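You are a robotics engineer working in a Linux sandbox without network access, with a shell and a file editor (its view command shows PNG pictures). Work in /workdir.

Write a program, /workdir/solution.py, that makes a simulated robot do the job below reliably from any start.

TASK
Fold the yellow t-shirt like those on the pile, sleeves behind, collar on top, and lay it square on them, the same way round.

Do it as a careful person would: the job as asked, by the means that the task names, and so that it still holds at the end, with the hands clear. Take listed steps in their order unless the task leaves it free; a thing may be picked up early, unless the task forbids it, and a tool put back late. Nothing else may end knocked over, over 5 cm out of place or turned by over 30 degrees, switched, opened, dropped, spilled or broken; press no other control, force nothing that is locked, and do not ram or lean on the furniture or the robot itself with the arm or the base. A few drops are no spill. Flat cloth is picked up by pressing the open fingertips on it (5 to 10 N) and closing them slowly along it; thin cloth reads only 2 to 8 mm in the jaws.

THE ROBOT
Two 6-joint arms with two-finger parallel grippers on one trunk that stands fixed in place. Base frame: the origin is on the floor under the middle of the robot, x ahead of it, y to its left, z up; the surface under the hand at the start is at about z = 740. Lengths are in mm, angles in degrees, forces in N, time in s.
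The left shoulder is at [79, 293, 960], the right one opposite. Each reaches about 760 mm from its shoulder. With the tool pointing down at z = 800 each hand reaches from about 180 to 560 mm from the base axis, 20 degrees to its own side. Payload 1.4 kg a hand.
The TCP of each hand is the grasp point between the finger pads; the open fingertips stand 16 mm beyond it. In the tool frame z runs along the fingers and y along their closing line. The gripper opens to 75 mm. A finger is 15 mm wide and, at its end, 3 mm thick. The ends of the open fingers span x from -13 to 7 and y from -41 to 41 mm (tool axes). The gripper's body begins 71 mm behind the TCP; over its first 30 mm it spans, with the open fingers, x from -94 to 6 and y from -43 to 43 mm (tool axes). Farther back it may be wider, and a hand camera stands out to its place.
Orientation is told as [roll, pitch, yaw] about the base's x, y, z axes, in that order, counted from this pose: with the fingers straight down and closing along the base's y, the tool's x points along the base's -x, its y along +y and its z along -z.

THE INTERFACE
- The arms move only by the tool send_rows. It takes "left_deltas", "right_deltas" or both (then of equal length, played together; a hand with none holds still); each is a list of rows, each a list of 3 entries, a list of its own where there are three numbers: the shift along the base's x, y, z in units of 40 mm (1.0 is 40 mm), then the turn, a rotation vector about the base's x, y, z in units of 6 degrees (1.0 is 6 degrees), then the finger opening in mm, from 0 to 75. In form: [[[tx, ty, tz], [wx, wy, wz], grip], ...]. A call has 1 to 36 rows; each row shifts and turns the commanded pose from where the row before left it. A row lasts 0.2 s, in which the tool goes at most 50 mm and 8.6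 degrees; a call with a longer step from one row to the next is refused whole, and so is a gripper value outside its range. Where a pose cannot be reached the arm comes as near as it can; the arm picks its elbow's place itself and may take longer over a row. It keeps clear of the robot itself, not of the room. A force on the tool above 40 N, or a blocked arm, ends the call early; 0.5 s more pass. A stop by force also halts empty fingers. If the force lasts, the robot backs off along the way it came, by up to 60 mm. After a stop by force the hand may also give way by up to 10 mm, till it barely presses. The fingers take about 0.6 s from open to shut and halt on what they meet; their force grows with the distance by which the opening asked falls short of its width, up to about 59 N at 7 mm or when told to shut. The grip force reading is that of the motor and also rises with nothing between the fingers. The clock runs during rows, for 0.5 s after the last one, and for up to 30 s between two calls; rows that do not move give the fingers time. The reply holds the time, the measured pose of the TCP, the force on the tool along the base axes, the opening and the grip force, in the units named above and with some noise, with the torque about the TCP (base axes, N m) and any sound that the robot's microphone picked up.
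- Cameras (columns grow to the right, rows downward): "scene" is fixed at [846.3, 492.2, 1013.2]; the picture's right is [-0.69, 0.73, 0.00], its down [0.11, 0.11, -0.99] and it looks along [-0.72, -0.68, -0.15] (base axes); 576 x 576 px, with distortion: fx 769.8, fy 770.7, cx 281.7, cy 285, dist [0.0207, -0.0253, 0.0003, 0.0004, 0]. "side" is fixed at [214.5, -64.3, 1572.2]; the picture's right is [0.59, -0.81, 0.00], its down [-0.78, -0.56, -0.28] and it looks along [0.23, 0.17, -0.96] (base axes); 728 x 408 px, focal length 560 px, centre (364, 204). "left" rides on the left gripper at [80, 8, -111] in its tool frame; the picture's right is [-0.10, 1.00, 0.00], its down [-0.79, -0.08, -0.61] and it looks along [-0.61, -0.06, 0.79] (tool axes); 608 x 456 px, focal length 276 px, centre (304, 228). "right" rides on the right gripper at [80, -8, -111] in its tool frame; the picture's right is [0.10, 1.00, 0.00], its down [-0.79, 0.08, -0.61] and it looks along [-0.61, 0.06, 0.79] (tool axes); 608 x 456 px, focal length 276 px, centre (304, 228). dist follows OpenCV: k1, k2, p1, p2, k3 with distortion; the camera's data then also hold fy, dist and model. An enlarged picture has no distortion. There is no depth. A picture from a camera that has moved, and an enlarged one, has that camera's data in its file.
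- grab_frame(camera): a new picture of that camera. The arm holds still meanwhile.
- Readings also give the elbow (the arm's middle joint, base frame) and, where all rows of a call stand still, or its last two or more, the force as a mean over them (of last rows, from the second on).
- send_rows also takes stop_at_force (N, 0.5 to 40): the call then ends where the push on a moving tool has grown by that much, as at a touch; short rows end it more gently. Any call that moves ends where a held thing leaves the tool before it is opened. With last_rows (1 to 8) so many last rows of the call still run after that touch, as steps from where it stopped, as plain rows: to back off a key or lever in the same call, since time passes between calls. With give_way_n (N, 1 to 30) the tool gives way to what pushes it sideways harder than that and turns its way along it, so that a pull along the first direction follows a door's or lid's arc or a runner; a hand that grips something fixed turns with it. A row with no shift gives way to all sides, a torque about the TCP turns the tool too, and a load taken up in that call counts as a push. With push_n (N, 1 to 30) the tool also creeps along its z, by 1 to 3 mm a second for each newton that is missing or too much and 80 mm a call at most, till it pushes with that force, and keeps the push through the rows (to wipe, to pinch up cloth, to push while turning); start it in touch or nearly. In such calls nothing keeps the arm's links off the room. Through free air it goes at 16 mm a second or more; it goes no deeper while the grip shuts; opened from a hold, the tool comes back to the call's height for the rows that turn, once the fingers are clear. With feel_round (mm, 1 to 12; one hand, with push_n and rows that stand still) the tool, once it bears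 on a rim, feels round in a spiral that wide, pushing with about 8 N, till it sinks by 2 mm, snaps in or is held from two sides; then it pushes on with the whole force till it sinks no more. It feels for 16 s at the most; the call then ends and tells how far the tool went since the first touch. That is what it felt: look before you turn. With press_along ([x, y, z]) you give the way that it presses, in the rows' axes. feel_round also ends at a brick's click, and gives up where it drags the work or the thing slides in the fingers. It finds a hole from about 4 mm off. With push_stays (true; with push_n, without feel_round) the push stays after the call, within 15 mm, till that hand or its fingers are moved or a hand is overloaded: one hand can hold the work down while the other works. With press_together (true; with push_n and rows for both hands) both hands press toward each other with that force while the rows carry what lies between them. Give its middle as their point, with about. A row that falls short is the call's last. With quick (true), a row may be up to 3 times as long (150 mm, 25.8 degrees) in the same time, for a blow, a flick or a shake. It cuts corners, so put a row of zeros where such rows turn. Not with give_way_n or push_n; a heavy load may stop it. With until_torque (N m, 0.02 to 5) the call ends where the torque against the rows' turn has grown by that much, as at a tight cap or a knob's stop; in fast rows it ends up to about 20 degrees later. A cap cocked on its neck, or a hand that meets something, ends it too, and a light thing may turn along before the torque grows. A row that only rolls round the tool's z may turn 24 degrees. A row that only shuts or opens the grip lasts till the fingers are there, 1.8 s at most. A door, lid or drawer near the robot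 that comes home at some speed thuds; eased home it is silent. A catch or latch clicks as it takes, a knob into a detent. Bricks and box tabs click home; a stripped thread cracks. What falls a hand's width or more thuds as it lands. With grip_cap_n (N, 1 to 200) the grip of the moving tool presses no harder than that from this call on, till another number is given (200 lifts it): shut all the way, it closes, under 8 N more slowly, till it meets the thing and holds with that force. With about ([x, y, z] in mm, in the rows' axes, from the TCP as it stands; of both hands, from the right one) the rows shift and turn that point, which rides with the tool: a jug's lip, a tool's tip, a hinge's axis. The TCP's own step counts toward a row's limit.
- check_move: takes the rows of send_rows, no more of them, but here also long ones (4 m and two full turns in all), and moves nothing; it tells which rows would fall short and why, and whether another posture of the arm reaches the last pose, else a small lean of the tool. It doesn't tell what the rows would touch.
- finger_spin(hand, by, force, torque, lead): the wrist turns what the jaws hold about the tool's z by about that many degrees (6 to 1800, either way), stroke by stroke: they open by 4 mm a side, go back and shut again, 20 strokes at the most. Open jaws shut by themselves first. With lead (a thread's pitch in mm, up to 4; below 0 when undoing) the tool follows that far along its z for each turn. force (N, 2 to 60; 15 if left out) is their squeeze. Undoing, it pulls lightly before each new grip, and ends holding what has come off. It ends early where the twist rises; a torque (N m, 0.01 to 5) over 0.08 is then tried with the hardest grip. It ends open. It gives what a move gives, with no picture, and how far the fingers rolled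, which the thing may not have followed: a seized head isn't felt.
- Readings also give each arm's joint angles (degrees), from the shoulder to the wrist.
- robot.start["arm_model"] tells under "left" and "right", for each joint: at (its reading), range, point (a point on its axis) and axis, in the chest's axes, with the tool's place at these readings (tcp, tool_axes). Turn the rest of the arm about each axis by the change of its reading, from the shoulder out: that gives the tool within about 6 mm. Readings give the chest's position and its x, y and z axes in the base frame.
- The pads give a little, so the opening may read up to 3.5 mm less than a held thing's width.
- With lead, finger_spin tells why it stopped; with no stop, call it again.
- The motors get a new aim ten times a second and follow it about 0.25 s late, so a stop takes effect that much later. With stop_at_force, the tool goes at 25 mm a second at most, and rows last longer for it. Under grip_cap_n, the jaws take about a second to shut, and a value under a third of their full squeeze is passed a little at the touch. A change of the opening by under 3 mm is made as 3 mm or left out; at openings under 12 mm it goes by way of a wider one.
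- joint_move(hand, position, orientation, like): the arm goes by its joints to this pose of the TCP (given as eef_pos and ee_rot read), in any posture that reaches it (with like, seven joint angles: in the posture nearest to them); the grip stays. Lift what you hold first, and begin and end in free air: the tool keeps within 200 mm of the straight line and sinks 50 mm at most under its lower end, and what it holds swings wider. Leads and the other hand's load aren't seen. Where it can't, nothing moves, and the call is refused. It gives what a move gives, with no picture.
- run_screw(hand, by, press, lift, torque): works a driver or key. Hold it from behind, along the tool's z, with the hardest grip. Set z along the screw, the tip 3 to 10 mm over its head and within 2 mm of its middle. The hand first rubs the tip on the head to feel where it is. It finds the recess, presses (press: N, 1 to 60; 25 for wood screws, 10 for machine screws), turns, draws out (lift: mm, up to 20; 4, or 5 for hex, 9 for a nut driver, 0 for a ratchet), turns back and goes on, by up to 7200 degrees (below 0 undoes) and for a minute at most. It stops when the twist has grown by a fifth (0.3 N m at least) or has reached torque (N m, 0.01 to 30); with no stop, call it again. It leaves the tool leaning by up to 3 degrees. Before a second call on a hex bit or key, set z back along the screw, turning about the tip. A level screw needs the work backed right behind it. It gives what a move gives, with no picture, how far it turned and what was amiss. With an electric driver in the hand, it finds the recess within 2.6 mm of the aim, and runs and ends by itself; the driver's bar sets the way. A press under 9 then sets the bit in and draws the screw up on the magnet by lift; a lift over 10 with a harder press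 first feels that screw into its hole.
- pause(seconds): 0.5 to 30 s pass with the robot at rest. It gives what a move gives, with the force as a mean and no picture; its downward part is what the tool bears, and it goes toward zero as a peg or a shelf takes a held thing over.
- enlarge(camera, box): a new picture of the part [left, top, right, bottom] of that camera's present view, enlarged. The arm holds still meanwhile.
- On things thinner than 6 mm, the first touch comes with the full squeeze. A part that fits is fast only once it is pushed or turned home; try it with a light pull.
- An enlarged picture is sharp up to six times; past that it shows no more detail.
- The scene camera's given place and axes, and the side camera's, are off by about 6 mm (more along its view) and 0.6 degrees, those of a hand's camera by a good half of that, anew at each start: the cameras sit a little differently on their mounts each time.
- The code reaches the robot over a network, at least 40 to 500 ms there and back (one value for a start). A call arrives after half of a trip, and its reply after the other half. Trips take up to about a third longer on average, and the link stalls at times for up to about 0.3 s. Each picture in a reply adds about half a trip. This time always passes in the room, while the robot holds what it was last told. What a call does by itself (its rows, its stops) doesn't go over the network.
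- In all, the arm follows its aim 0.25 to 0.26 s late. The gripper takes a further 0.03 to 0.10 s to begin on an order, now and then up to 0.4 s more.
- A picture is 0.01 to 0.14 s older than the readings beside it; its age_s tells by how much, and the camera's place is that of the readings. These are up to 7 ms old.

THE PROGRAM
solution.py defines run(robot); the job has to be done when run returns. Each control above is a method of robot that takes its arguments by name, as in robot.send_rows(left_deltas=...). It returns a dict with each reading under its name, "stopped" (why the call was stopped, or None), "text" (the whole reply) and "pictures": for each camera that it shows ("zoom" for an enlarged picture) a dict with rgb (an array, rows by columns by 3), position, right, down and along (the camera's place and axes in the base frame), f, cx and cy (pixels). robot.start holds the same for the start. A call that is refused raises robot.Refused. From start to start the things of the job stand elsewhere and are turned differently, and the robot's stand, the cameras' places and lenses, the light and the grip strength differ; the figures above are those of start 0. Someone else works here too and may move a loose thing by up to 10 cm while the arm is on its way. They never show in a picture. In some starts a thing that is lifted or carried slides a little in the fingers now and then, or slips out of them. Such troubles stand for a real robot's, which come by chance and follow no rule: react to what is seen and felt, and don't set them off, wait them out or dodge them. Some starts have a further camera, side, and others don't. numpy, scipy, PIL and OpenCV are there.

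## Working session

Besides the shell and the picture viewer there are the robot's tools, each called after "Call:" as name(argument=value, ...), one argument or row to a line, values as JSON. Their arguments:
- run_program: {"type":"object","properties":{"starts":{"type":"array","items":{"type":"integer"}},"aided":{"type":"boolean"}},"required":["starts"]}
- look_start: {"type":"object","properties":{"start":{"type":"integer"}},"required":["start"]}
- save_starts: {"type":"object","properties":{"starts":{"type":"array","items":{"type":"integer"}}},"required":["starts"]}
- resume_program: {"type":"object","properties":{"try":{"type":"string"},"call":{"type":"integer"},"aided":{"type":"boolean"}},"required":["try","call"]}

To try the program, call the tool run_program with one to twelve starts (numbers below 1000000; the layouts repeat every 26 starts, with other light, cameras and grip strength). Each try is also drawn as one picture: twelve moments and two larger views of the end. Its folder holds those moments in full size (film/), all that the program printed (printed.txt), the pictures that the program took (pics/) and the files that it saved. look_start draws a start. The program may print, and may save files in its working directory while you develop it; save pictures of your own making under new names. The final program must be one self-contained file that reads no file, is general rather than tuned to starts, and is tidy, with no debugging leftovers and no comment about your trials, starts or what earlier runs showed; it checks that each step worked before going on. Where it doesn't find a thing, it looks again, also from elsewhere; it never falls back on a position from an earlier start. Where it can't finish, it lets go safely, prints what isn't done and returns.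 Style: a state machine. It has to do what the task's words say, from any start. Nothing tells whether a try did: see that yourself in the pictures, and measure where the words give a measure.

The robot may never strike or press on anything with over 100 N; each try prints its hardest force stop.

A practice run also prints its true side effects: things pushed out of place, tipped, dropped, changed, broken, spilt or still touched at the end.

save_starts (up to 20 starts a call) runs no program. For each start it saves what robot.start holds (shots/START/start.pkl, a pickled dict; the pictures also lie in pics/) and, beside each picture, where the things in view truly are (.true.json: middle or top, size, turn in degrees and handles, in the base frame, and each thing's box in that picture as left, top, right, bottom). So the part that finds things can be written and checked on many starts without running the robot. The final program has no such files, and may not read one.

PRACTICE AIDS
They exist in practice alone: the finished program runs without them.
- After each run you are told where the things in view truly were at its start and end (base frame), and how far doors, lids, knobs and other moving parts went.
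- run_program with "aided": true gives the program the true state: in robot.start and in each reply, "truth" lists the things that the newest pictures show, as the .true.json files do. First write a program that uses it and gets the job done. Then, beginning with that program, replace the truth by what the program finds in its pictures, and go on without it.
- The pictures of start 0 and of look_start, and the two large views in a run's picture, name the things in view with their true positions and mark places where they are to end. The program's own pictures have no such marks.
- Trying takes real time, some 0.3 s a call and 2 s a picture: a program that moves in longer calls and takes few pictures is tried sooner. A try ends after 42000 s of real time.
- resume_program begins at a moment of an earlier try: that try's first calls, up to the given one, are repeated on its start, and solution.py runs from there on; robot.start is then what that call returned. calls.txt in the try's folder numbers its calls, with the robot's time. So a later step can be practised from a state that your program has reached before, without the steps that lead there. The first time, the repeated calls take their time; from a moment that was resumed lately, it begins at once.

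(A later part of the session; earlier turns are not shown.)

```bash
cd /workdir; ls; ls src dev runs | head -150; wc -l src/* dev/*.py solution.py
```

```text
__pycache__
dev
pics
runs
shots
solution.py
src
start0
dev:
__pycache__
build.sh
camfit.py
dbg.py
dry.py
e1.py
e2.py
e3.py
e4.py
e5.py
e6.py
e7.py
e8.py
fric.py
gf.pkl
globfit.py
kin.py
lib.py
m_right.jpg
m_scene.jpg
m_side.jpg
mont.py
piles.pkl
show.py
stiff.py
survey.py
t_cal.py
t_mask.py
t_pile.py
t_reach.py
t_stereo.py
tpl.py
tplfit.py
v.jpg
v2.jpg
x_parts.py
x_resume.py
x_slide.py

runs:
002_start1
004_start0
005_start0
005_start26
005_start30
005_start4
005_start52
005_start78
006_start0
007_start1
007_start13
007_start20
007_start23
007_start24
007_start3
007_start7
007_start8
008_start313
008_start339
008_start365
008_start391
008_start417
008_start443
008_start469
008_start495
008_start531
008_start554
008_start583
008_start606
009_start0
009_start1
009_start2
010_start1
010_start106
010_start142
010_start34
010_start63
010_start90
011_start1
011_start106
011_start142
011_start34
011_start63
011_start90
012_start2
013_start108
013_start143
013_start176
013_start192
013_start39
013_start4
013_start72
013_start88
014_start625
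014_start654
014_start681
014_start711
014_start738
014_start764
014_start793
014_start821
015_start625
015_start654
015_start681
015_start711
015_start738
015_start764
015_start793
015_start821

src:
a_motion.py
b_vision.py
c_skills.py
   380 src/a_motion.py
   302 src/b_vision.py
    67 src/c_skills.py
    60 dev/camfit.py
    46 dev/dbg.py
    47 dev/dry.py
    82 dev/e1.py
    35 dev/e2.py
   111 dev/e3.py
    37 dev/e4.py
   151 dev/e5.py
   201 dev/e6.py
    11 dev/e7.py
    10 dev/e8.py
    14 dev/fric.py
    69 dev/globfit.py
    50 dev/kin.py
    16 dev/lib.py
    18 dev/mont.py
    10 dev/show.py
    21 dev/stiff.py
    14 dev/survey.py
    17 dev/t_cal.py
     9 dev/t_mask.py
    19 dev/t_pile.py
    19 dev/t_reach.py
    35 dev/t_stereo.py
    20 dev/tpl.py
    17 dev/tplfit.py
   160 dev/x_parts.py
   112 dev/x_resume.py
    54 dev/x_slide.py
  1078 solution.py
  3292 total
```

```bash
cd /workdir; cat src/a_motion.py
```

```text
"""Fold a t-shirt that lies face down and lay it square on the pile beside it."""
import cv2
import numpy as np
from scipy.optimize import least_squares
from scipy.spatial.transform import Rotation

TABLE = 740.0                                   # height of the work surface
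UP = np.array([0.0, 0.0, 1.0])
TOOL_DOWN = np.diag([-1.0, 1.0, -1.0])
TIP = np.array([-3.0, 0.0, 16.0])               # between the fingertips, tool axes
JOINTS = [0, 1, 3, 4, 5, 6]                     # the readings that are real joints
STICTION = np.array([0.35, 1.1, 1.0, 1.1, 0.4, 0.7])     # degrees a joint trails its aim
SOFTNESS = np.array([0.72, 0.72, 0.72, 5.7, 5.7, 5.7])   # degrees per N m


class Trouble(Exception):
    """A step could not be carried out as planned."""


# ---------------------------------------------------------------- geometry

def turn(axis, degrees):
    """Rotation matrix about a unit axis."""
    x, y, z = axis
    c, s = np.cos(np.radians(degrees)), np.sin(np.radians(degrees))
    k = 1 - c
    return np.array([[c + x * x * k, x * y * k - z * s, x * z * k + y * s],
                     [y * x * k + z * s, c + y * y * k, y * z * k - x * s],
                     [z * x * k - y * s, z * y * k + x * s, c + z * z * k]])


def rotvec(matrix):
    return Rotation.from_matrix(matrix).as_rotvec(degrees=True)


def from_rotvec(vector):
    angle = np.linalg.norm(vector)
    return turn(vector / angle, angle) if angle > 1e-9 else np.eye(3)


def attitude(roll=0.0, pitch=0.0, yaw=0.0):
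    """Tool axes for the robot's own roll, pitch and yaw."""
    return turn(UP, yaw) @ turn((0, 1, 0), pitch) @ turn((1, 0, 0), roll) @ TOOL_DOWN


def heading(degrees):
    return np.array([np.cos(np.radians(degrees)), np.sin(np.radians(degrees)), 0.0])


def bearing(vector):
    return float(np.degrees(np.arctan2(vector[1], vector[0])))


def wrap(degrees):
    return (degrees + 180.0) % 360.0 - 180.0


def ease(count):
    """Fractions of a motion that starts and ends softly, without the leading zero."""
    t = np.arange(1, count + 1) / count
    return 0.4 * t + 0.6 * (3 - 2 * t) * t * t


class Frame:
    """A place on the table: u runs along the heading, v to its left."""

    def __init__(self, x, y, angle):
        self.origin = np.array([x, y, 0.0])
        self.angle = float(angle)
        self.u, self.v = heading(angle), heading(angle + 90)

    def point(self, u, v, z=TABLE):
        return self.origin + np.multiply.outer(u, self.u) + np.multiply.outer(v, self.v) + z * UP

    def local(self, points):
        offset = np.asarray(points)[..., :2] - self.origin[:2]
        return np.stack([offset @ self.u[:2], offset @ self.v[:2]], -1)


class Pose:
    """Fingertip place, tool axes, finger opening and downward press of one hand."""

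    def __init__(self, tip, axes, grip, press=0.0):
        self.tip, self.axes, self.grip, self.press = np.array(tip, float), axes, grip, press

    def but(self, shift=0.0, **changes):
        fields = dict(tip=self.tip + shift, axes=self.axes, grip=self.grip, press=self.press)
        return Pose(**{**fields, **changes})

    def toward(self, other, t):
        axes = from_rotvec(t * rotvec(other.axes @ self.axes.T)) @ self.axes
        return Pose(self.tip + t * (other.tip - self.tip), axes,
                    self.grip + t * (other.grip - self.grip),
                    self.press + t * (other.press - self.press))


# ---------------------------------------------------------------- the arms

class Arm:
    """Kinematics, calibration and command state of one arm."""

    def __init__(self, name, start):
        model, chest = start["arm_model"][name], np.array(start["chest position"])
        self.name, self.side = name, 1 if name == "left" else -1
        self.zero = np.array(model["at"])[JOINTS]
        self.limits = np.array(model["range"])[JOINTS]
        self.points = np.array(model["point"])[JOINTS] + chest
        axes = np.array(model["axis"])[JOINTS]
        self.axes = axes / np.linalg.norm(axes, axis=1)[:, None]
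        self.tcp = np.array(model["tcp"]) + chest
        self.tool = Rotation.from_matrix(np.array(model["tool_axes"]).T).as_matrix()
        self.errors = np.zeros(15)      # joint zeros, camera turn and shift, base shift
        self.read(start)
        self.aim = self.q.copy()        # the joint angles that the robot is commanded to
        self.trim = np.zeros(6)
        self.goal = self.pose()
        self.in_step = True

    def read(self, reply):
        self.q = np.array(reply[self.name + "_joint angles"])[JOINTS]
        self.gap = reply[self.name + "_finger_gap"]
        self.force = np.array(reply[self.name + "_ft_force"])

    def chain(self, q):
        """TCP, tool axes, and every joint's point and axis at these joint angles."""
        rot, shift, points, axes = np.eye(3), np.zeros(3), [], []
        for point, axis, angle in zip(self.points, self.axes, q - self.zero):
            points.append(rot @ point + shift)
            axes.append(rot @ axis)
            step = turn(axis, angle)
            shift = shift + rot @ (point - step @ point)
            rot = rot @ step
        return rot @ self.tcp + shift, rot @ self.tool, np.array(points), np.array(axes)

    def true_chain(self, q, errors=None):
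        errors = self.errors if errors is None else errors
        tcp, tool, points, axes = self.chain(q + errors[:6])
        return tcp + errors[12:], tool, points + errors[12:], axes

    def pose(self, q=None):
        tcp, tool, _, _ = self.true_chain(self.q if q is None else q)
        return Pose(tcp + tool @ TIP, tool, self.gap)

    def solve(self, pose, seed=None, margin=3.5):
        """Joint readings that put the hand at the pose, or None."""
        q = np.array(self.q if seed is None else seed)
        target = pose.tip - pose.axes @ TIP
        low, high = self.limits[:, 0] + margin, self.limits[:, 1] - margin
        low[2] = 20 + margin                    # the elbow is never stretched straight
        for _ in range(40):
            tcp, tool, points, axes = self.true_chain(q)
            miss = np.r_[target - tcp, 200 * np.radians(rotvec(pose.axes @ tool.T))]
            if np.linalg.norm(miss) < 0.3:
                return q
            jacobian = np.c_[np.cross(axes, tcp - points), 200 * axes].T
            step = np.degrees(jacobian.T @ np.linalg.solve(jacobian @ jacobian.T + 100 * np.eye(6), miss))
            moved = np.clip(q + step * min(1.0, 25 / np.abs(step).max()), low, high)
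            if np.abs(moved - q).max() < 0.01:
                break
            q = moved
        return None

    def leans(self, tips, yaws, least=0.0):
        """For a path of tips, tool axes that lean about the closing line no more than reach demands."""
        pitches, q = [least], self.zero
        for tip, yaw in zip(tips, np.broadcast_to(yaws, len(tips))):
            tip = tip + 15 * heading(bearing(tip - self.points[0]))       # reach to spare
            for pitch in np.arange(max(least, pitches[-1] - 4), 62, 2):
                found = self.solve(Pose(tip, attitude(0, -pitch, yaw), 0), q, margin=5)
                if found is not None:
                    break
            else:
                raise Trouble(f"the {self.name} hand does not reach {np.round(tip)}")
            q = found
            pitches.append(pitch)
        steps = np.abs(np.subtract.outer(np.arange(len(tips)), np.arange(len(tips))))
        pitches = (np.array(pitches[1:]) - 3.0 * steps).max(1)
        return [attitude(0, -pitch, yaw) for pitch, yaw in zip(pitches, np.broadcast_to(yaws, len(tips)))]

    def within_reach(self, path):
        """The path with the tool tipped away from the shoulder, or toward it, as far as reach demands."""
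        def tipped(pose, degrees):
            return pose.but(axes=turn(heading(bearing(pose.tip - self.points[0]) + 90), -degrees) @ pose.axes)
        needs, q = [], self.q
        for pose in path:
            last = needs[-1] if needs else 0
            for degrees in sorted(range(-40, 70, 2), key=lambda d: abs(d - np.sign(last) * max(abs(last) - 4, 0))):
                found = self.solve(tipped(pose, degrees), q, margin=5)
                if found is not None:
                    break
            else:
                raise Trouble(f"the {self.name} hand does not reach {np.round(pose.tip)}")
            q = found
            needs.append(degrees)
        slope = 2.5 * np.abs(np.subtract.outer(np.arange(len(path)), np.arange(len(path))))
        needs = np.maximum(needs - slope, 0).max(1) + np.minimum(needs + slope, 0).min(1)
        return [tipped(pose, degrees) for pose, degrees in zip(path, needs)]

    def aims(self, poses):
        """Joint commands for the poses, with a lead for friction and for the press."""
        q, commands = self.q, []
        drag = np.clip((self.aim - self.q) / STICTION, -1, 1)
        for pose in poses:
            ahead = self.solve(pose, q, margin=1)
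            if ahead is None:
                raise Trouble(f"the {self.name} hand does not reach {np.round(pose.tip)}")
            drag = np.clip(drag + (ahead - q) / 0.25, -1, 1)
            q = ahead
            _, _, points, axes = self.true_chain(q)
            torque = np.cross(axes, pose.tip - points) @ (-pose.press * UP) / 1000
            command = q + STICTION * drag + SOFTNESS * torque + self.trim
            commands.append(np.clip(command, self.limits[:, 0] + 1.5, self.limits[:, 1] - 1.5))
        return commands

    def rows(self, commands, grips):
        """Rows for send_rows, and for each the share that it uses of the longest step allowed."""
        tcp, tool, _, _ = self.chain(self.aim)
        rows, shares = [], []
        for command, grip in zip(commands, grips):
            next_tcp, next_tool, _, _ = self.chain(command)
            shift, spin = next_tcp - tcp, rotvec(next_tool @ tool.T)
            rows.append([(shift / 40).tolist(), (spin / 6).tolist(), float(np.clip(grip, 0, 75))])
            shares.append(max(np.linalg.norm(shift) / 48, np.linalg.norm(spin) / 8.3))
            tcp, tool = next_tcp, next_tool
        return rows, shares


class Rig:
    """Moves both arms along poses given in true coordinates."""

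    def __init__(self, robot):
        self.robot = robot
        self.left, self.right = Arm("left", robot.start), Arm("right", robot.start)
        self.arms = (self.left, self.right)

    def other(self, arm):
        return self.right if arm is self.left else self.left

    def take(self, reply):
        for arm in self.arms:
            arm.read(reply)

    def plan(self, paths):
        """Rows for paths played together; a step that is too long is split."""
        count = max(len(path) for path in paths.values())
        paths = {arm: path + [path[-1]] * (count - len(path)) for arm, path in paths.items()}
        aims = {arm: arm.aims(path) for arm, path in paths.items()}
        shares = [arm.rows(aims[arm], [0] * count)[1] for arm in paths]
        parts = np.ceil(np.max(shares, 0) * 1.02 + 1e-6).astype(int)
        plans = {}
        for arm, path in paths.items():
            commands, grips = [], []
            for before, after, pose, n in zip([arm.aim] + aims[arm], aims[arm], path, parts):
                commands += [before + (after - before) * k / n for k in range(1, n + 1)]
                grips += [pose.grip] * n
            plans[arm] = commands, arm.rows(commands, grips)[0]
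        return plans

    def follow(self, paths, **options):
        """Play one list of poses per arm. Raises Trouble where the robot stops or falls short."""
        plans = self.plan(paths)
        count = len(next(iter(plans.values()))[0])
        for first in range(0, count, 36):
            last = min(first + 36, count)
            deltas = {arm.name + "_deltas": rows[first:last] for arm, (_, rows) in plans.items()}
            reply = self.robot.send_rows(**deltas, **options)
            self.take(reply)
            short = [f"{key}: {reply[key]}" for key in reply if "out of reach" in key]
            if reply["stopped"] or short:
                for arm in paths:
                    arm.aim, arm.trim, arm.in_step = arm.q.copy(), np.zeros(6), False
                    arm.goal = arm.pose().but(grip=paths[arm][0].grip)
                raise Trouble(str(reply["stopped"] or short[0]))
            for arm, (commands, _) in plans.items():
                arm.aim = commands[last - 1]
        for arm, path in paths.items():
            arm.goal = path[-1]

    def carry(self, paths):
        """Follow paths on which the tools may tip as reach demands."""
        self.follow({arm: arm.within_reach(path) for arm, path in paths.items()})

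    def allows(self, paths):
        """Whether the arms can follow the paths, clear of the robot and of each other."""
        stride = -(-max(len(path) for path in paths.values()) // 35)
        thinned = {arm: path[stride - 1::stride] + path[-1:] for arm, path in paths.items()}
        try:
            deltas = {arm.name + "_deltas": arm.rows(arm.aims(path), [pose.grip for pose in path])[0]
                      for arm, path in thinned.items()}
        except Trouble:
            return False
        return "every row is in reach" in self.robot.check_move(**deltas)["text"]

    @staticmethod
    def line(legs, speed=30.0, spin=6.0):
        """Straight paths of equal length, for {arm: (from, to)}; speeds are per row."""
        count = 1
        for start, end in legs.values():
            count = max(count, np.linalg.norm(end.tip - start.tip) / speed,
                        np.linalg.norm(rotvec(end.axes @ start.axes.T)) / spin)
        return {arm: [start.toward(end, t).but(grip=end.grip) for t in ease(int(np.ceil(count)))]
                for arm, (start, end) in legs.items()}

    def route(self, *stations, speed=30.0, spin=6.0):
        """Paths through stations, each a dict of poses by arm."""
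        at = {arm: arm.goal for station in stations for arm in station}
        paths = {arm: [] for arm in at}
        for station in stations:
            legs = {arm: (at[arm], station.get(arm, at[arm])) for arm in at}
            for arm, part in self.line(legs, speed, spin).items():
                paths[arm] += part
            at.update(station)
        return paths

    def go(self, *stations, speed=30.0, spin=6.0):
        self.follow(self.route(*stations, speed=speed, spin=spin))

    def sweep(self, station):
        """Paths to a station through free air, straight in the joints."""
        legs, count = {}, 1
        for arm, pose in station.items():
            start, end = arm.solve(arm.goal, margin=0), arm.solve(pose, arm.zero)
            if end is None:
                raise Trouble(f"the {arm.name} hand does not reach {np.round(pose.tip)}")
            legs[arm] = arm.q if start is None else start, end
            count = max(count, np.linalg.norm(pose.tip - arm.goal.tip) / 36,
                        np.linalg.norm(rotvec(pose.axes @ arm.goal.axes.T)) / 6.3)
        paths = {}
        for arm, (start, end) in legs.items():
            floor = min(arm.goal.tip[2], station[arm].tip[2])
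            poses = [arm.pose(start + t * (end - start)) for t in ease(int(count) + 1)]
            paths[arm] = [pose.but(max(floor - pose.tip[2], 0) * UP, grip=station[arm].grip) for pose in poses]
        return paths

    def tries(self, station):
        """Sweep to the station if the way is clear; tells whether it was."""
        paths = self.sweep(station)
        clear = self.allows(paths)
        if clear:
            self.follow(paths)
        return clear

    def travel(self, station):
        """Bring empty hands to a station: together, or one by one with the other out of the way."""
        if self.tries(station):
            return
        for arm in self.arms:
            if not self.tries({arm: self.rest(arm)}):
                self.go({arm: arm.goal.but(40 * UP)})
                self.tries({arm: self.rest(arm)})
        for arm, pose in station.items():
            if not self.tries({arm: pose}):
                raise Trouble(f"the {arm.name} hand finds no clear way to {np.round(pose.tip)}")

    @staticmethod
    def rest(arm):
        return Pose((340, arm.side * 250, 945), attitude(), 0)

    def resume(self, arm):
        """Bring an arm whose commanded pose is no longer known to rest, by its joints."""
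        pose = self.rest(arm)
        q = arm.solve(pose, arm.zero)
        tcp, tool, _, _ = arm.chain(q)
        angles = Rotation.from_matrix(tool @ TOOL_DOWN.T).as_euler("xyz", degrees=True)
        self.take(self.robot.joint_move(hand=arm.name, position=tcp.tolist(), orientation=angles.tolist(),
                                        like=np.insert(q, 2, 0).tolist()))
        arm.aim, arm.goal, arm.in_step = q, pose, True

    def settle(self, arms, tolerance=2.0, tries=2):
        """Take out what friction has left between the hands and their goals."""
        for attempt in range(tries):
            off = [arm for arm in arms if np.linalg.norm(arm.pose().tip - arm.goal.tip) > tolerance]
            if not off:
                break
            for arm in off:
                if attempt:
                    arm.trim = np.clip(arm.trim + 0.8 * (arm.solve(arm.goal) - arm.q), -1.5, 1.5)
            self.follow({arm: [arm.goal] * 2 for arm in off})
        for arm in arms:
            arm.trim = np.zeros(6)
```

```bash
cd /workdir; cat src/b_vision.py src/c_skills.py
```

```text
# ---------------------------------------------------------------- seeing

CLOTH = TABLE + 3                               # height of the flat shirt's outline
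# Half of a t-shirt's outline as (along from the hem, across from the middle): hem corner,
# armpit, lower and upper end of the sleeve, shoulder, collar. It is fitted to what is seen.
PATTERN = np.array([(0, 166.5), (262, 167), (246.5, 204.5), (341, 264), (405.5, 152), (441, 62)])
HAND_MASK = np.array([(304, 178), (326, 188), (345, 235), (404, 290), (412, 322), (492, 332), (500, 456),
                      (108, 456), (116, 332), (196, 322), (204, 290), (263, 235), (282, 188)])
ERROR_SPREAD = np.array([1.5, 1.5, 1.5, 3, 3, 3] + [0.4] * 3 + [3] * 3 + [6] * 3)


def yellowness(rgb):
    image = cv2.GaussianBlur(rgb, (0, 0), 0.8).astype(np.float32)
    return (np.minimum(image[..., 0], 1.25 * image[..., 1]) - image[..., 2]) / (image.max(2) + 25)


def sample(image, pixels, outside=0.0):
    pixels = np.asarray(pixels, np.float32) - 0.5
    return cv2.remap(image, pixels[..., 0], pixels[..., 1], cv2.INTER_LINEAR, borderValue=outside)


class View:
    """A picture from a hand's camera, with its place corrected by the arm's calibration."""

    def __init__(self, rig, arm, picture):
        self.arm, self.q, self.rgb = arm, arm.q.copy(), picture["rgb"]
        self.focal, self.centre = picture["f"], np.array([picture["cx"], picture["cy"]])
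        tcp, tool, _, _ = arm.chain(self.q)
        self.mount_place = tool.T @ (np.array(picture["position"]) - tcp)
        self.mount_axes = tool.T @ np.array([picture["right"], picture["down"], picture["along"]]).T
        self.yellow = yellowness(self.rgb)
        self.locate()
        self.clear = self.unhidden(rig.other(arm))

    def placed(self, errors):
        tcp, tool, _, _ = self.arm.true_chain(self.q, errors)
        return tcp + tool @ (self.mount_place + errors[9:12]), tool @ from_rotvec(errors[6:9]) @ self.mount_axes

    def locate(self):
        self.place, self.axes = self.placed(self.arm.errors)

    def project(self, points, placed=None):
        place, axes = placed or (self.place, self.axes)
        local = (points - place) @ axes
        return self.centre + self.focal * local[..., :2] / np.maximum(local[..., 2:], 1.0)

    def rays(self, pixels):
        flat = (np.asarray(pixels, float) - self.centre) / self.focal
        return np.concatenate([flat, np.ones_like(flat[..., :1])], -1) @ self.axes.T

    def ground(self, pixels, z):
        rays = self.rays(pixels)
        return self.place + rays * (z - self.place[2]) / np.minimum(rays[..., 2:], -1e-3)

    def unhidden(self, other):
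        """1 where neither the camera's own shut hand nor the other arm is in the way."""
        clear = np.ones(self.yellow.shape, np.uint8)
        cv2.fillPoly(clear, [HAND_MASK], 0)
        tcp, tool, joints, _ = other.true_chain(other.q)
        body = tcp + tool @ (-44, 0, -85)
        limbs = [(tcp + tool @ TIP, body, 14, 66), (body, joints[4], 66, 50), (joints[4], joints[3], 50, 50),
                 (body, tcp + tool @ (85, 0, -111), 22, 28), (joints[3], joints[2], 48, 52)]
        rays = self.rays(np.stack(np.meshgrid(np.arange(2, clear.shape[1], 4), np.arange(2, clear.shape[0], 4)), -1))
        rays /= np.linalg.norm(rays, axis=-1, keepdims=True)
        free = np.ones(rays.shape[:2], bool)
        for start, end, first, last in limbs:
            for t in np.linspace(0, 1, 9):
                offset = start + t * (end - start) - self.place
                free &= offset @ offset - np.maximum(rays @ offset, 0) ** 2 > (first + t * (last - first)) ** 2
        return clear * cv2.resize(free.astype(np.float32), clear.shape[::-1], interpolation=cv2.INTER_NEAREST)

    def edges(self, points, normals, reach):
        """Where the cloth ends near the points, along their outward normals.

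        Gives the indices of the points with a clear edge, the edges' pixels and their normals."""
        pixels = self.project(points)
        along = self.project(points + np.cross(UP, normals)) - pixels
        along /= np.linalg.norm(along, axis=1)[:, None] + 1e-9
        across = np.c_[-along[:, 1], along[:, 0]]
        scale = ((self.project(points + normals) - pixels) * across).sum(1)
        across *= np.sign(scale)[:, None]
        width = np.clip(np.abs(scale) * reach, 2, 60)
        steps = np.arange(-int(width.max()) - 3, int(width.max()) + 3.1, 0.5)
        lines = pixels[:, None] + across[:, None] * steps[None, :, None]
        yellow, clear = sample(self.yellow, lines), sample(self.clear, lines)
        drop = (yellow[:, :-12] - yellow[:, 12:]) * (np.minimum(clear[:, :-12], clear[:, 12:]) > 0.99)
        drop *= np.abs(steps[6:-6]) <= width[:, None]
        best = drop.argmax(1)
        found = np.flatnonzero((drop.max(1) > 0.22) & ((points - self.place) @ self.axes[:, 2] > 30))
        offsets = []
        for i in found:
            ramp = yellow[i, best[i]:best[i] + 13]
            middle = (ramp[0] + ramp[-1]) / 2
            k = np.argmax(ramp < middle)
            offsets.append(steps[best[i] + k - 1] + 0.5 * (ramp[k - 1] - middle) / (ramp[k - 1] - ramp[k]))
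        return found, pixels[found] + across[found] * np.array(offsets)[:, None], across[found]


class Plan:
    """The views merged into one picture of a level plane, seen from above."""
    CELL, X0, Y0, SHAPE = 2.5, 80.0, -820.0, (340, 580)

    def __init__(self, views, z=CLOTH):
        rows, columns = np.indices(self.SHAPE)
        self.points = np.stack([self.X0 + rows * self.CELL, self.Y0 + columns * self.CELL, np.full(self.SHAPE, z)], -1)
        total, cloth = np.zeros(self.SHAPE), np.zeros(self.SHAPE)
        for view in views:
            pixels, offset = view.project(self.points), self.points - view.place
            weight = sample(view.clear, pixels) * (offset @ view.axes[:, 2] > 30)
            weight = weight * (offset[..., 2] ** 2 / (offset ** 2).sum(-1)) ** 2
            total += weight
            cloth += weight * np.clip((sample(view.yellow, pixels) - 0.2) / 0.2, 0, 1)
        self.seen = total > 0.01
        self.cloth = cloth / np.maximum(total, 1e-6) * self.seen

    def cells(self, points):
        return (points[..., 1::-1] - (self.Y0, self.X0)) / self.CELL


def outline(pattern):
    """The closed outline of a shirt, in its own (u, v)."""
    return np.r_[pattern, pattern[::-1] * (1, -1)]


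def outline_samples(pattern):
    """Points along the shirt's straight edges and their outward normals, in (u, v)."""
    def edges(corners):
        return list(zip(corners, np.roll(corners, -1, 0)))
    points, normals = [], []
    for (a, b), (nominal_a, nominal_b) in zip(edges(outline(pattern)), edges(outline(PATTERN))):
        length = np.linalg.norm(nominal_b - nominal_a)
        if min(nominal_a[0], nominal_b[0]) < PATTERN[-1, 0]:
            t = np.arange(7, length - 6, 7) / length
            points.append(a + t[:, None] * (b - a))
            normals.append(np.tile((b - a)[::-1] * (-1, 1) / np.linalg.norm(b - a), (len(t), 1)))
    return np.concatenate(points), np.concatenate(normals)


def match_pattern(plan):
    """The frame in which a flat shirt best covers the cloth seen, and how well (1 is exact)."""
    signed = cv2.resize(((2 * plan.cloth - 1) * plan.seen).astype(np.float32), None, fx=0.5, fy=0.5,
                        interpolation=cv2.INTER_AREA)
    cell, half, best = 2 * plan.CELL, 80, (-np.inf, None)
    for angle in range(-180, 180, 4):
        corners = Frame(0, 0, angle).point(*(outline(PATTERN) - (220, 0)).T)
        body = np.zeros((2 * half + 1, 2 * half + 1), np.uint8)
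        cv2.fillPoly(body, [np.round(corners[:, 1::-1] / cell + half).astype(np.int32)], 1)
        kernel = 2.0 * body - cv2.dilate(body, np.ones((13, 13), np.uint8))
        score = cv2.filter2D(signed, -1, kernel.astype(np.float32), borderType=cv2.BORDER_CONSTANT)
        row, column = np.unravel_index(score.argmax(), score.shape)
        if score[row, column] / np.abs(kernel).sum() > best[0]:
            middle = np.array([plan.X0 + row * cell, plan.Y0 + column * cell]) - 220 * heading(angle)[:2]
            best = score[row, column] / np.abs(kernel).sum(), Frame(*middle, angle)
    return best[1], best[0]


def fit_shirt(views, frame, pattern, calibrate):
    """Fit the flat shirt's frame to the views; with calibrate, also its pattern and the arms' errors.

    Gives the frame, the pattern and the share of the outline that was found where it should be."""
    arms = list(dict.fromkeys(view.arm for view in views)) if calibrate else []
    state = np.r_[frame.origin[:2], frame.angle, np.zeros(11 * calibrate), *[arm.errors for arm in arms]]
    spread = np.r_[np.full(11 * calibrate, 1.5), np.tile(ERROR_SPREAD, len(arms))]

    def unpack(state):
        shape = PATTERN + np.r_[0, state[3:14]].reshape(-1, 2) if calibrate else pattern
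        errors = {arm: state[14 + 15 * k:29 + 15 * k] for k, arm in enumerate(arms)}
        return Frame(*state[:3]), shape, errors

    def misses(state, matches):
        frame, shape, errors = unpack(state)
        points = frame.point(*outline_samples(shape)[0].T, CLOTH)
        parts = [((view.project(points[found], view.placed(errors[view.arm]) if calibrate else None) - pixels)
                  * across).sum(1) for view, (found, pixels, across) in zip(views, matches)]
        return np.concatenate(parts)

    for reach in (50, 35, 20, 10, 6) if calibrate else (25, 12, 6):
        frame, shape, _ = unpack(state)
        points, normals = outline_samples(shape)
        matches = [view.edges(frame.point(*points.T, CLOTH), frame.point(*normals.T, 0) - frame.origin, reach)
                   for view in views]
        if sum(len(found) for found, _, _ in matches) < 20:
            return frame, shape, 0.0
        for _ in range(2):
            miss = misses(state, matches)
            jacobian = np.array([(misses(state + 0.01 * unit, matches) - miss) / 0.01 for unit in np.eye(len(state))]).T
            weight = 0.25 / (1 + (miss / (0.25 * reach)) ** 2)
            prior = np.r_[0.01, 0.01, 0.25, spread ** -2.0]
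            state = state - np.linalg.solve(jacobian.T @ (jacobian * weight[:, None]) + np.diag(prior),
                                            jacobian.T @ (weight * miss) + prior * np.r_[0, 0, 0, state[3:]])
        for arm, errors in unpack(state)[2].items():
            arm.errors = errors
        for view in views:
            view.locate()
    frame, shape, _ = unpack(state)
    agreeing = np.concatenate([found for found, _, _ in matches])[np.abs(misses(state, matches)) < 3]
    return frame, shape, len(set(agreeing.tolist())) / len(points)


class Patch:
    """The footprint of a piece of cloth in a frame: what no view shows to be bare."""
    CELL = 2.0

    def __init__(self, views, frame, inside, z=CLOTH, span=((-100, 540), (-320, 320))):
        self.frame = frame
        self.us, self.vs = (np.arange(low, high + 1, self.CELL) for low, high in span)
        points = frame.point(*np.meshgrid(self.us, self.vs, indexing="ij"), z)
        cloth, bare = np.zeros((2,) + points.shape[:2], bool)
        for view in views:
            pixels = view.project(points)
            seen = (sample(view.clear, pixels) > 0.99) & ((points - view.place) @ view.axes[:, 2] > 30)
            yellow = sample(view.yellow, pixels) > 0.3
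            cloth |= seen & yellow
            bare |= seen & ~yellow
        self.bare = bare
        solid = cv2.morphologyEx((cloth & ~bare).astype(np.uint8), cv2.MORPH_OPEN, np.ones((3, 3), np.uint8))
        seed = (inside[1] - self.vs[0]) / self.CELL, (inside[0] - self.us[0]) / self.CELL
        contours = [c for c in cv2.findContours(solid, cv2.RETR_EXTERNAL, cv2.CHAIN_APPROX_NONE)[0]
                    if cv2.contourArea(c) > 1500]
        if not contours:
            raise Trouble("the shirt is not where it should be")
        contour = max(contours, key=lambda c: cv2.pointPolygonTest(c, seed, True))
        self.mask = cv2.drawContours(np.zeros_like(solid), [contour], 0, 1, -1).astype(bool)

    def sides(self, first, last):
        """Rows of u, right edge and left edge, for u from first to last."""
        rows = np.flatnonzero((self.us >= first) & (self.us <= last) & self.mask.any(1))
        mask = self.mask[rows]
        return np.c_[self.us[rows], self.vs[mask.argmax(1)] - 1, self.vs[::-1][mask[:, ::-1].argmax(1)] + 1]

    def ends(self, first, last):
        """Rows of v, near edge and far edge, for v from first to last."""
        columns = np.flatnonzero((self.vs >= first) & (self.vs <= last) & self.mask.any(0))
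        mask = self.mask[:, columns]
        return np.c_[self.vs[columns], self.us[mask.argmax(0)] - 1, self.us[::-1][mask[::-1].argmax(0)] + 1]

    def squared(self):
        """The frame at the middle of the near edge and along the sides, the length and the width."""
        near, far = np.median(self.ends(-np.inf, np.inf)[:, 1:], 0)
        u, right, left = self.sides(near + 25, far - 35).T
        slope, offset = np.polyfit(u, (right + left) / 2, 1)
        middle = offset + slope * near
        near = np.median(self.ends(middle - 55, middle + 55)[:, 1])
        frame = Frame(*self.frame.point(near, middle)[:2], self.frame.angle + np.degrees(np.arctan(slope)))
        return frame, far - near, float(np.median(left - right))


class Relief:
    """Heights over a part of a frame, from where the weave agrees between pictures of one hand."""
    CELL = 2.5

    def __init__(self, views, frame, span, heights):
        self.frame = frame
        self.us, self.vs = (np.arange(low, high + 1, self.CELL) for low, high in span)
        flat = frame.point(*np.meshgrid(self.us, self.vs, indexing="ij"), 0)
        greys = {view: np.log(cv2.GaussianBlur(view.rgb[..., :2].sum(2, np.float32), (0, 0), 0.7) + 20)
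                 for view in views}
        scores = np.array([self.agreement(greys, flat + z * UP) for z in heights])
        best = self.smoothed(-scores).argmin(0)
        self.height = cv2.medianBlur(np.float32(heights[best]), 5)
        self.score = np.take_along_axis(scores, best[None], 0)[0]
        self.points = flat + self.height[..., None] * UP
        cloth, bare = np.zeros((2,) + best.shape)
        for view in views:
            pixels = view.project(self.points)
            clear, yellow = sample(view.clear, pixels) > 0.99, sample(view.yellow, pixels) > 0.3
            cloth, bare = cloth + (clear & yellow), bare + (clear & ~yellow)
        self.cloth = cloth > 2 * bare

    @staticmethod
    def agreement(greys, points):
        def blur(image, sigma=2.2):
            return cv2.GaussianBlur(image, (0, 0), sigma)
        sums = {}
        for view, grey in greys.items():
            pixels = view.project(points)
            clear = np.float32(sample(view.clear, pixels) > 0.99)
            weave = sample(grey, pixels)
            weave -= blur(weave, 1.8)
            weave *= clear / (np.sqrt(blur(weave * weave, 1.8)) + 0.004)
            sums[view.arm] = sums.get(view.arm, 0) + np.array([weave, weave ** 2, clear])
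        together = sum(total ** 2 - squares for total, squares, _ in sums.values())
        pairs = sum(count ** 2 - count for _, _, count in sums.values())
        return blur(together) / np.maximum(blur(pairs), 1)

    @staticmethod
    def smoothed(costs, step=0.06, jump=0.9):
        """Costs summed along rows and columns, with a price on changes of height."""
        total = np.zeros_like(costs)
        for axis in (1, 2):
            for way in (1, -1):
                before = np.zeros_like(np.moveaxis(costs, axis, 0)[0])
                for cost, summed in zip(np.moveaxis(costs, axis, 0)[::way], np.moveaxis(total, axis, 0)[::way]):
                    before = np.minimum(before - before.min(0), jump)
                    for shift in (1, 2):
                        before[shift:] = np.minimum(before[shift:], before[:-shift] + step * shift)
                        before[:-shift] = np.minimum(before[:-shift], before[shift:] + step * shift)
                    before = before + cost
                    summed += before
        return total


# ---------------------------------------------------------------- skills

def shoot(rig, arm):
    return View(rig, arm, rig.robot.grab_frame(camera=arm.name)["pictures"][arm.name])


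def mirrored(rig, tip, yaw=0.0, pitch=0.0, middle=0.0):
    """A pose for the left hand and its mirror image for the right, fingers shut."""
    return {arm: Pose((tip[0], middle + arm.side * tip[1], tip[2]), attitude(0, pitch, arm.side * yaw), 0)
            for arm in rig.arms}


def vantage(arm, target, yaw, distance):
    """A pose whose camera has the target in the part of its picture that the fingers leave free."""
    across = heading(bearing(target - arm.points[0]) + 90)
    for lean in sorted(range(-20, 55, 5), key=abs):
        axes = turn(across, -lean) @ attitude(0, 0, yaw)
        camera = target - distance * (turn(axes[:, 1], -20) @ axes[:, 2])
        pose = Pose(camera + axes @ (-83, 0, 127), axes, 0)
        if arm.solve(pose, arm.zero, margin=6) is not None:
            return pose
    raise Trouble(f"the {arm.name} camera cannot be brought over {np.round(target)}")


def look(rig, *stations):
    views = []
    for station in stations:
        rig.travel(station)
        views += [shoot(rig, arm) for arm in station]
    return views


def touch(rig, poses, force):
    """Set the fingertips down on the poses from above and press with the force."""
    rig.go({arm: pose.but(22 * UP) for arm, pose in poses.items()})
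    rig.settle(poses)
    rig.follow({arm: [pose.but(height * UP) for height in (18, 13, 9, 5, 2)]
                + [pose.but(press=share * force) for share in (0.2, 0.5, 0.8, 1)] for arm, pose in poses.items()})
    for _ in range(4):
        rise = {arm: arm.pose().tip[2] - arm.goal.tip[2] for arm in poses}
        off = [arm for arm in poses if abs(rise[arm]) > 1.5]
        if not off:
            return
        rig.follow({arm: [arm.goal.but(rise[arm] * UP)] for arm in off})


def closing_line(pose, toward):
    """The direction along the jaws' closing line that points most nearly the given way."""
    return pose.axes[:, 1] * np.sign(pose.axes[:, 1] @ toward)


def shut(rig, still):
    """Shut the jaws slowly; of each hand, the finger that lies in the given direction keeps its place."""
    steps = np.arange(1, 9) / 8
    rig.follow({arm: [arm.goal.but(t * arm.goal.grip / 2 * closing_line(arm.goal, toward), grip=(1 - t) * arm.goal.grip)
                      for t in steps] for arm, toward in still.items()})


def letting_go(pose, toward, wipe):
    """Open the jaws in a direction, wipe the pinched curl flat that way, and draw the hand back."""
    line = closing_line(pose, toward)
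    path = [pose.but(k / 2 * line * (1, 1, 0) + abs(k / 2 * line[2]) * UP, grip=k, press=0) for k in (12, 18, 24)]
    level = line * (1, 1, 0) / np.linalg.norm(line[:2])
    path += [path[-1].but(t * wipe * level) for t in (0.2, 0.4, 0.6, 0.8, 1.0)]
    return path + [path[-1].but(k * (0.6 * UP - 0.5 * pose.axes[:, 2])) for k in (10, 28, 50)]
```

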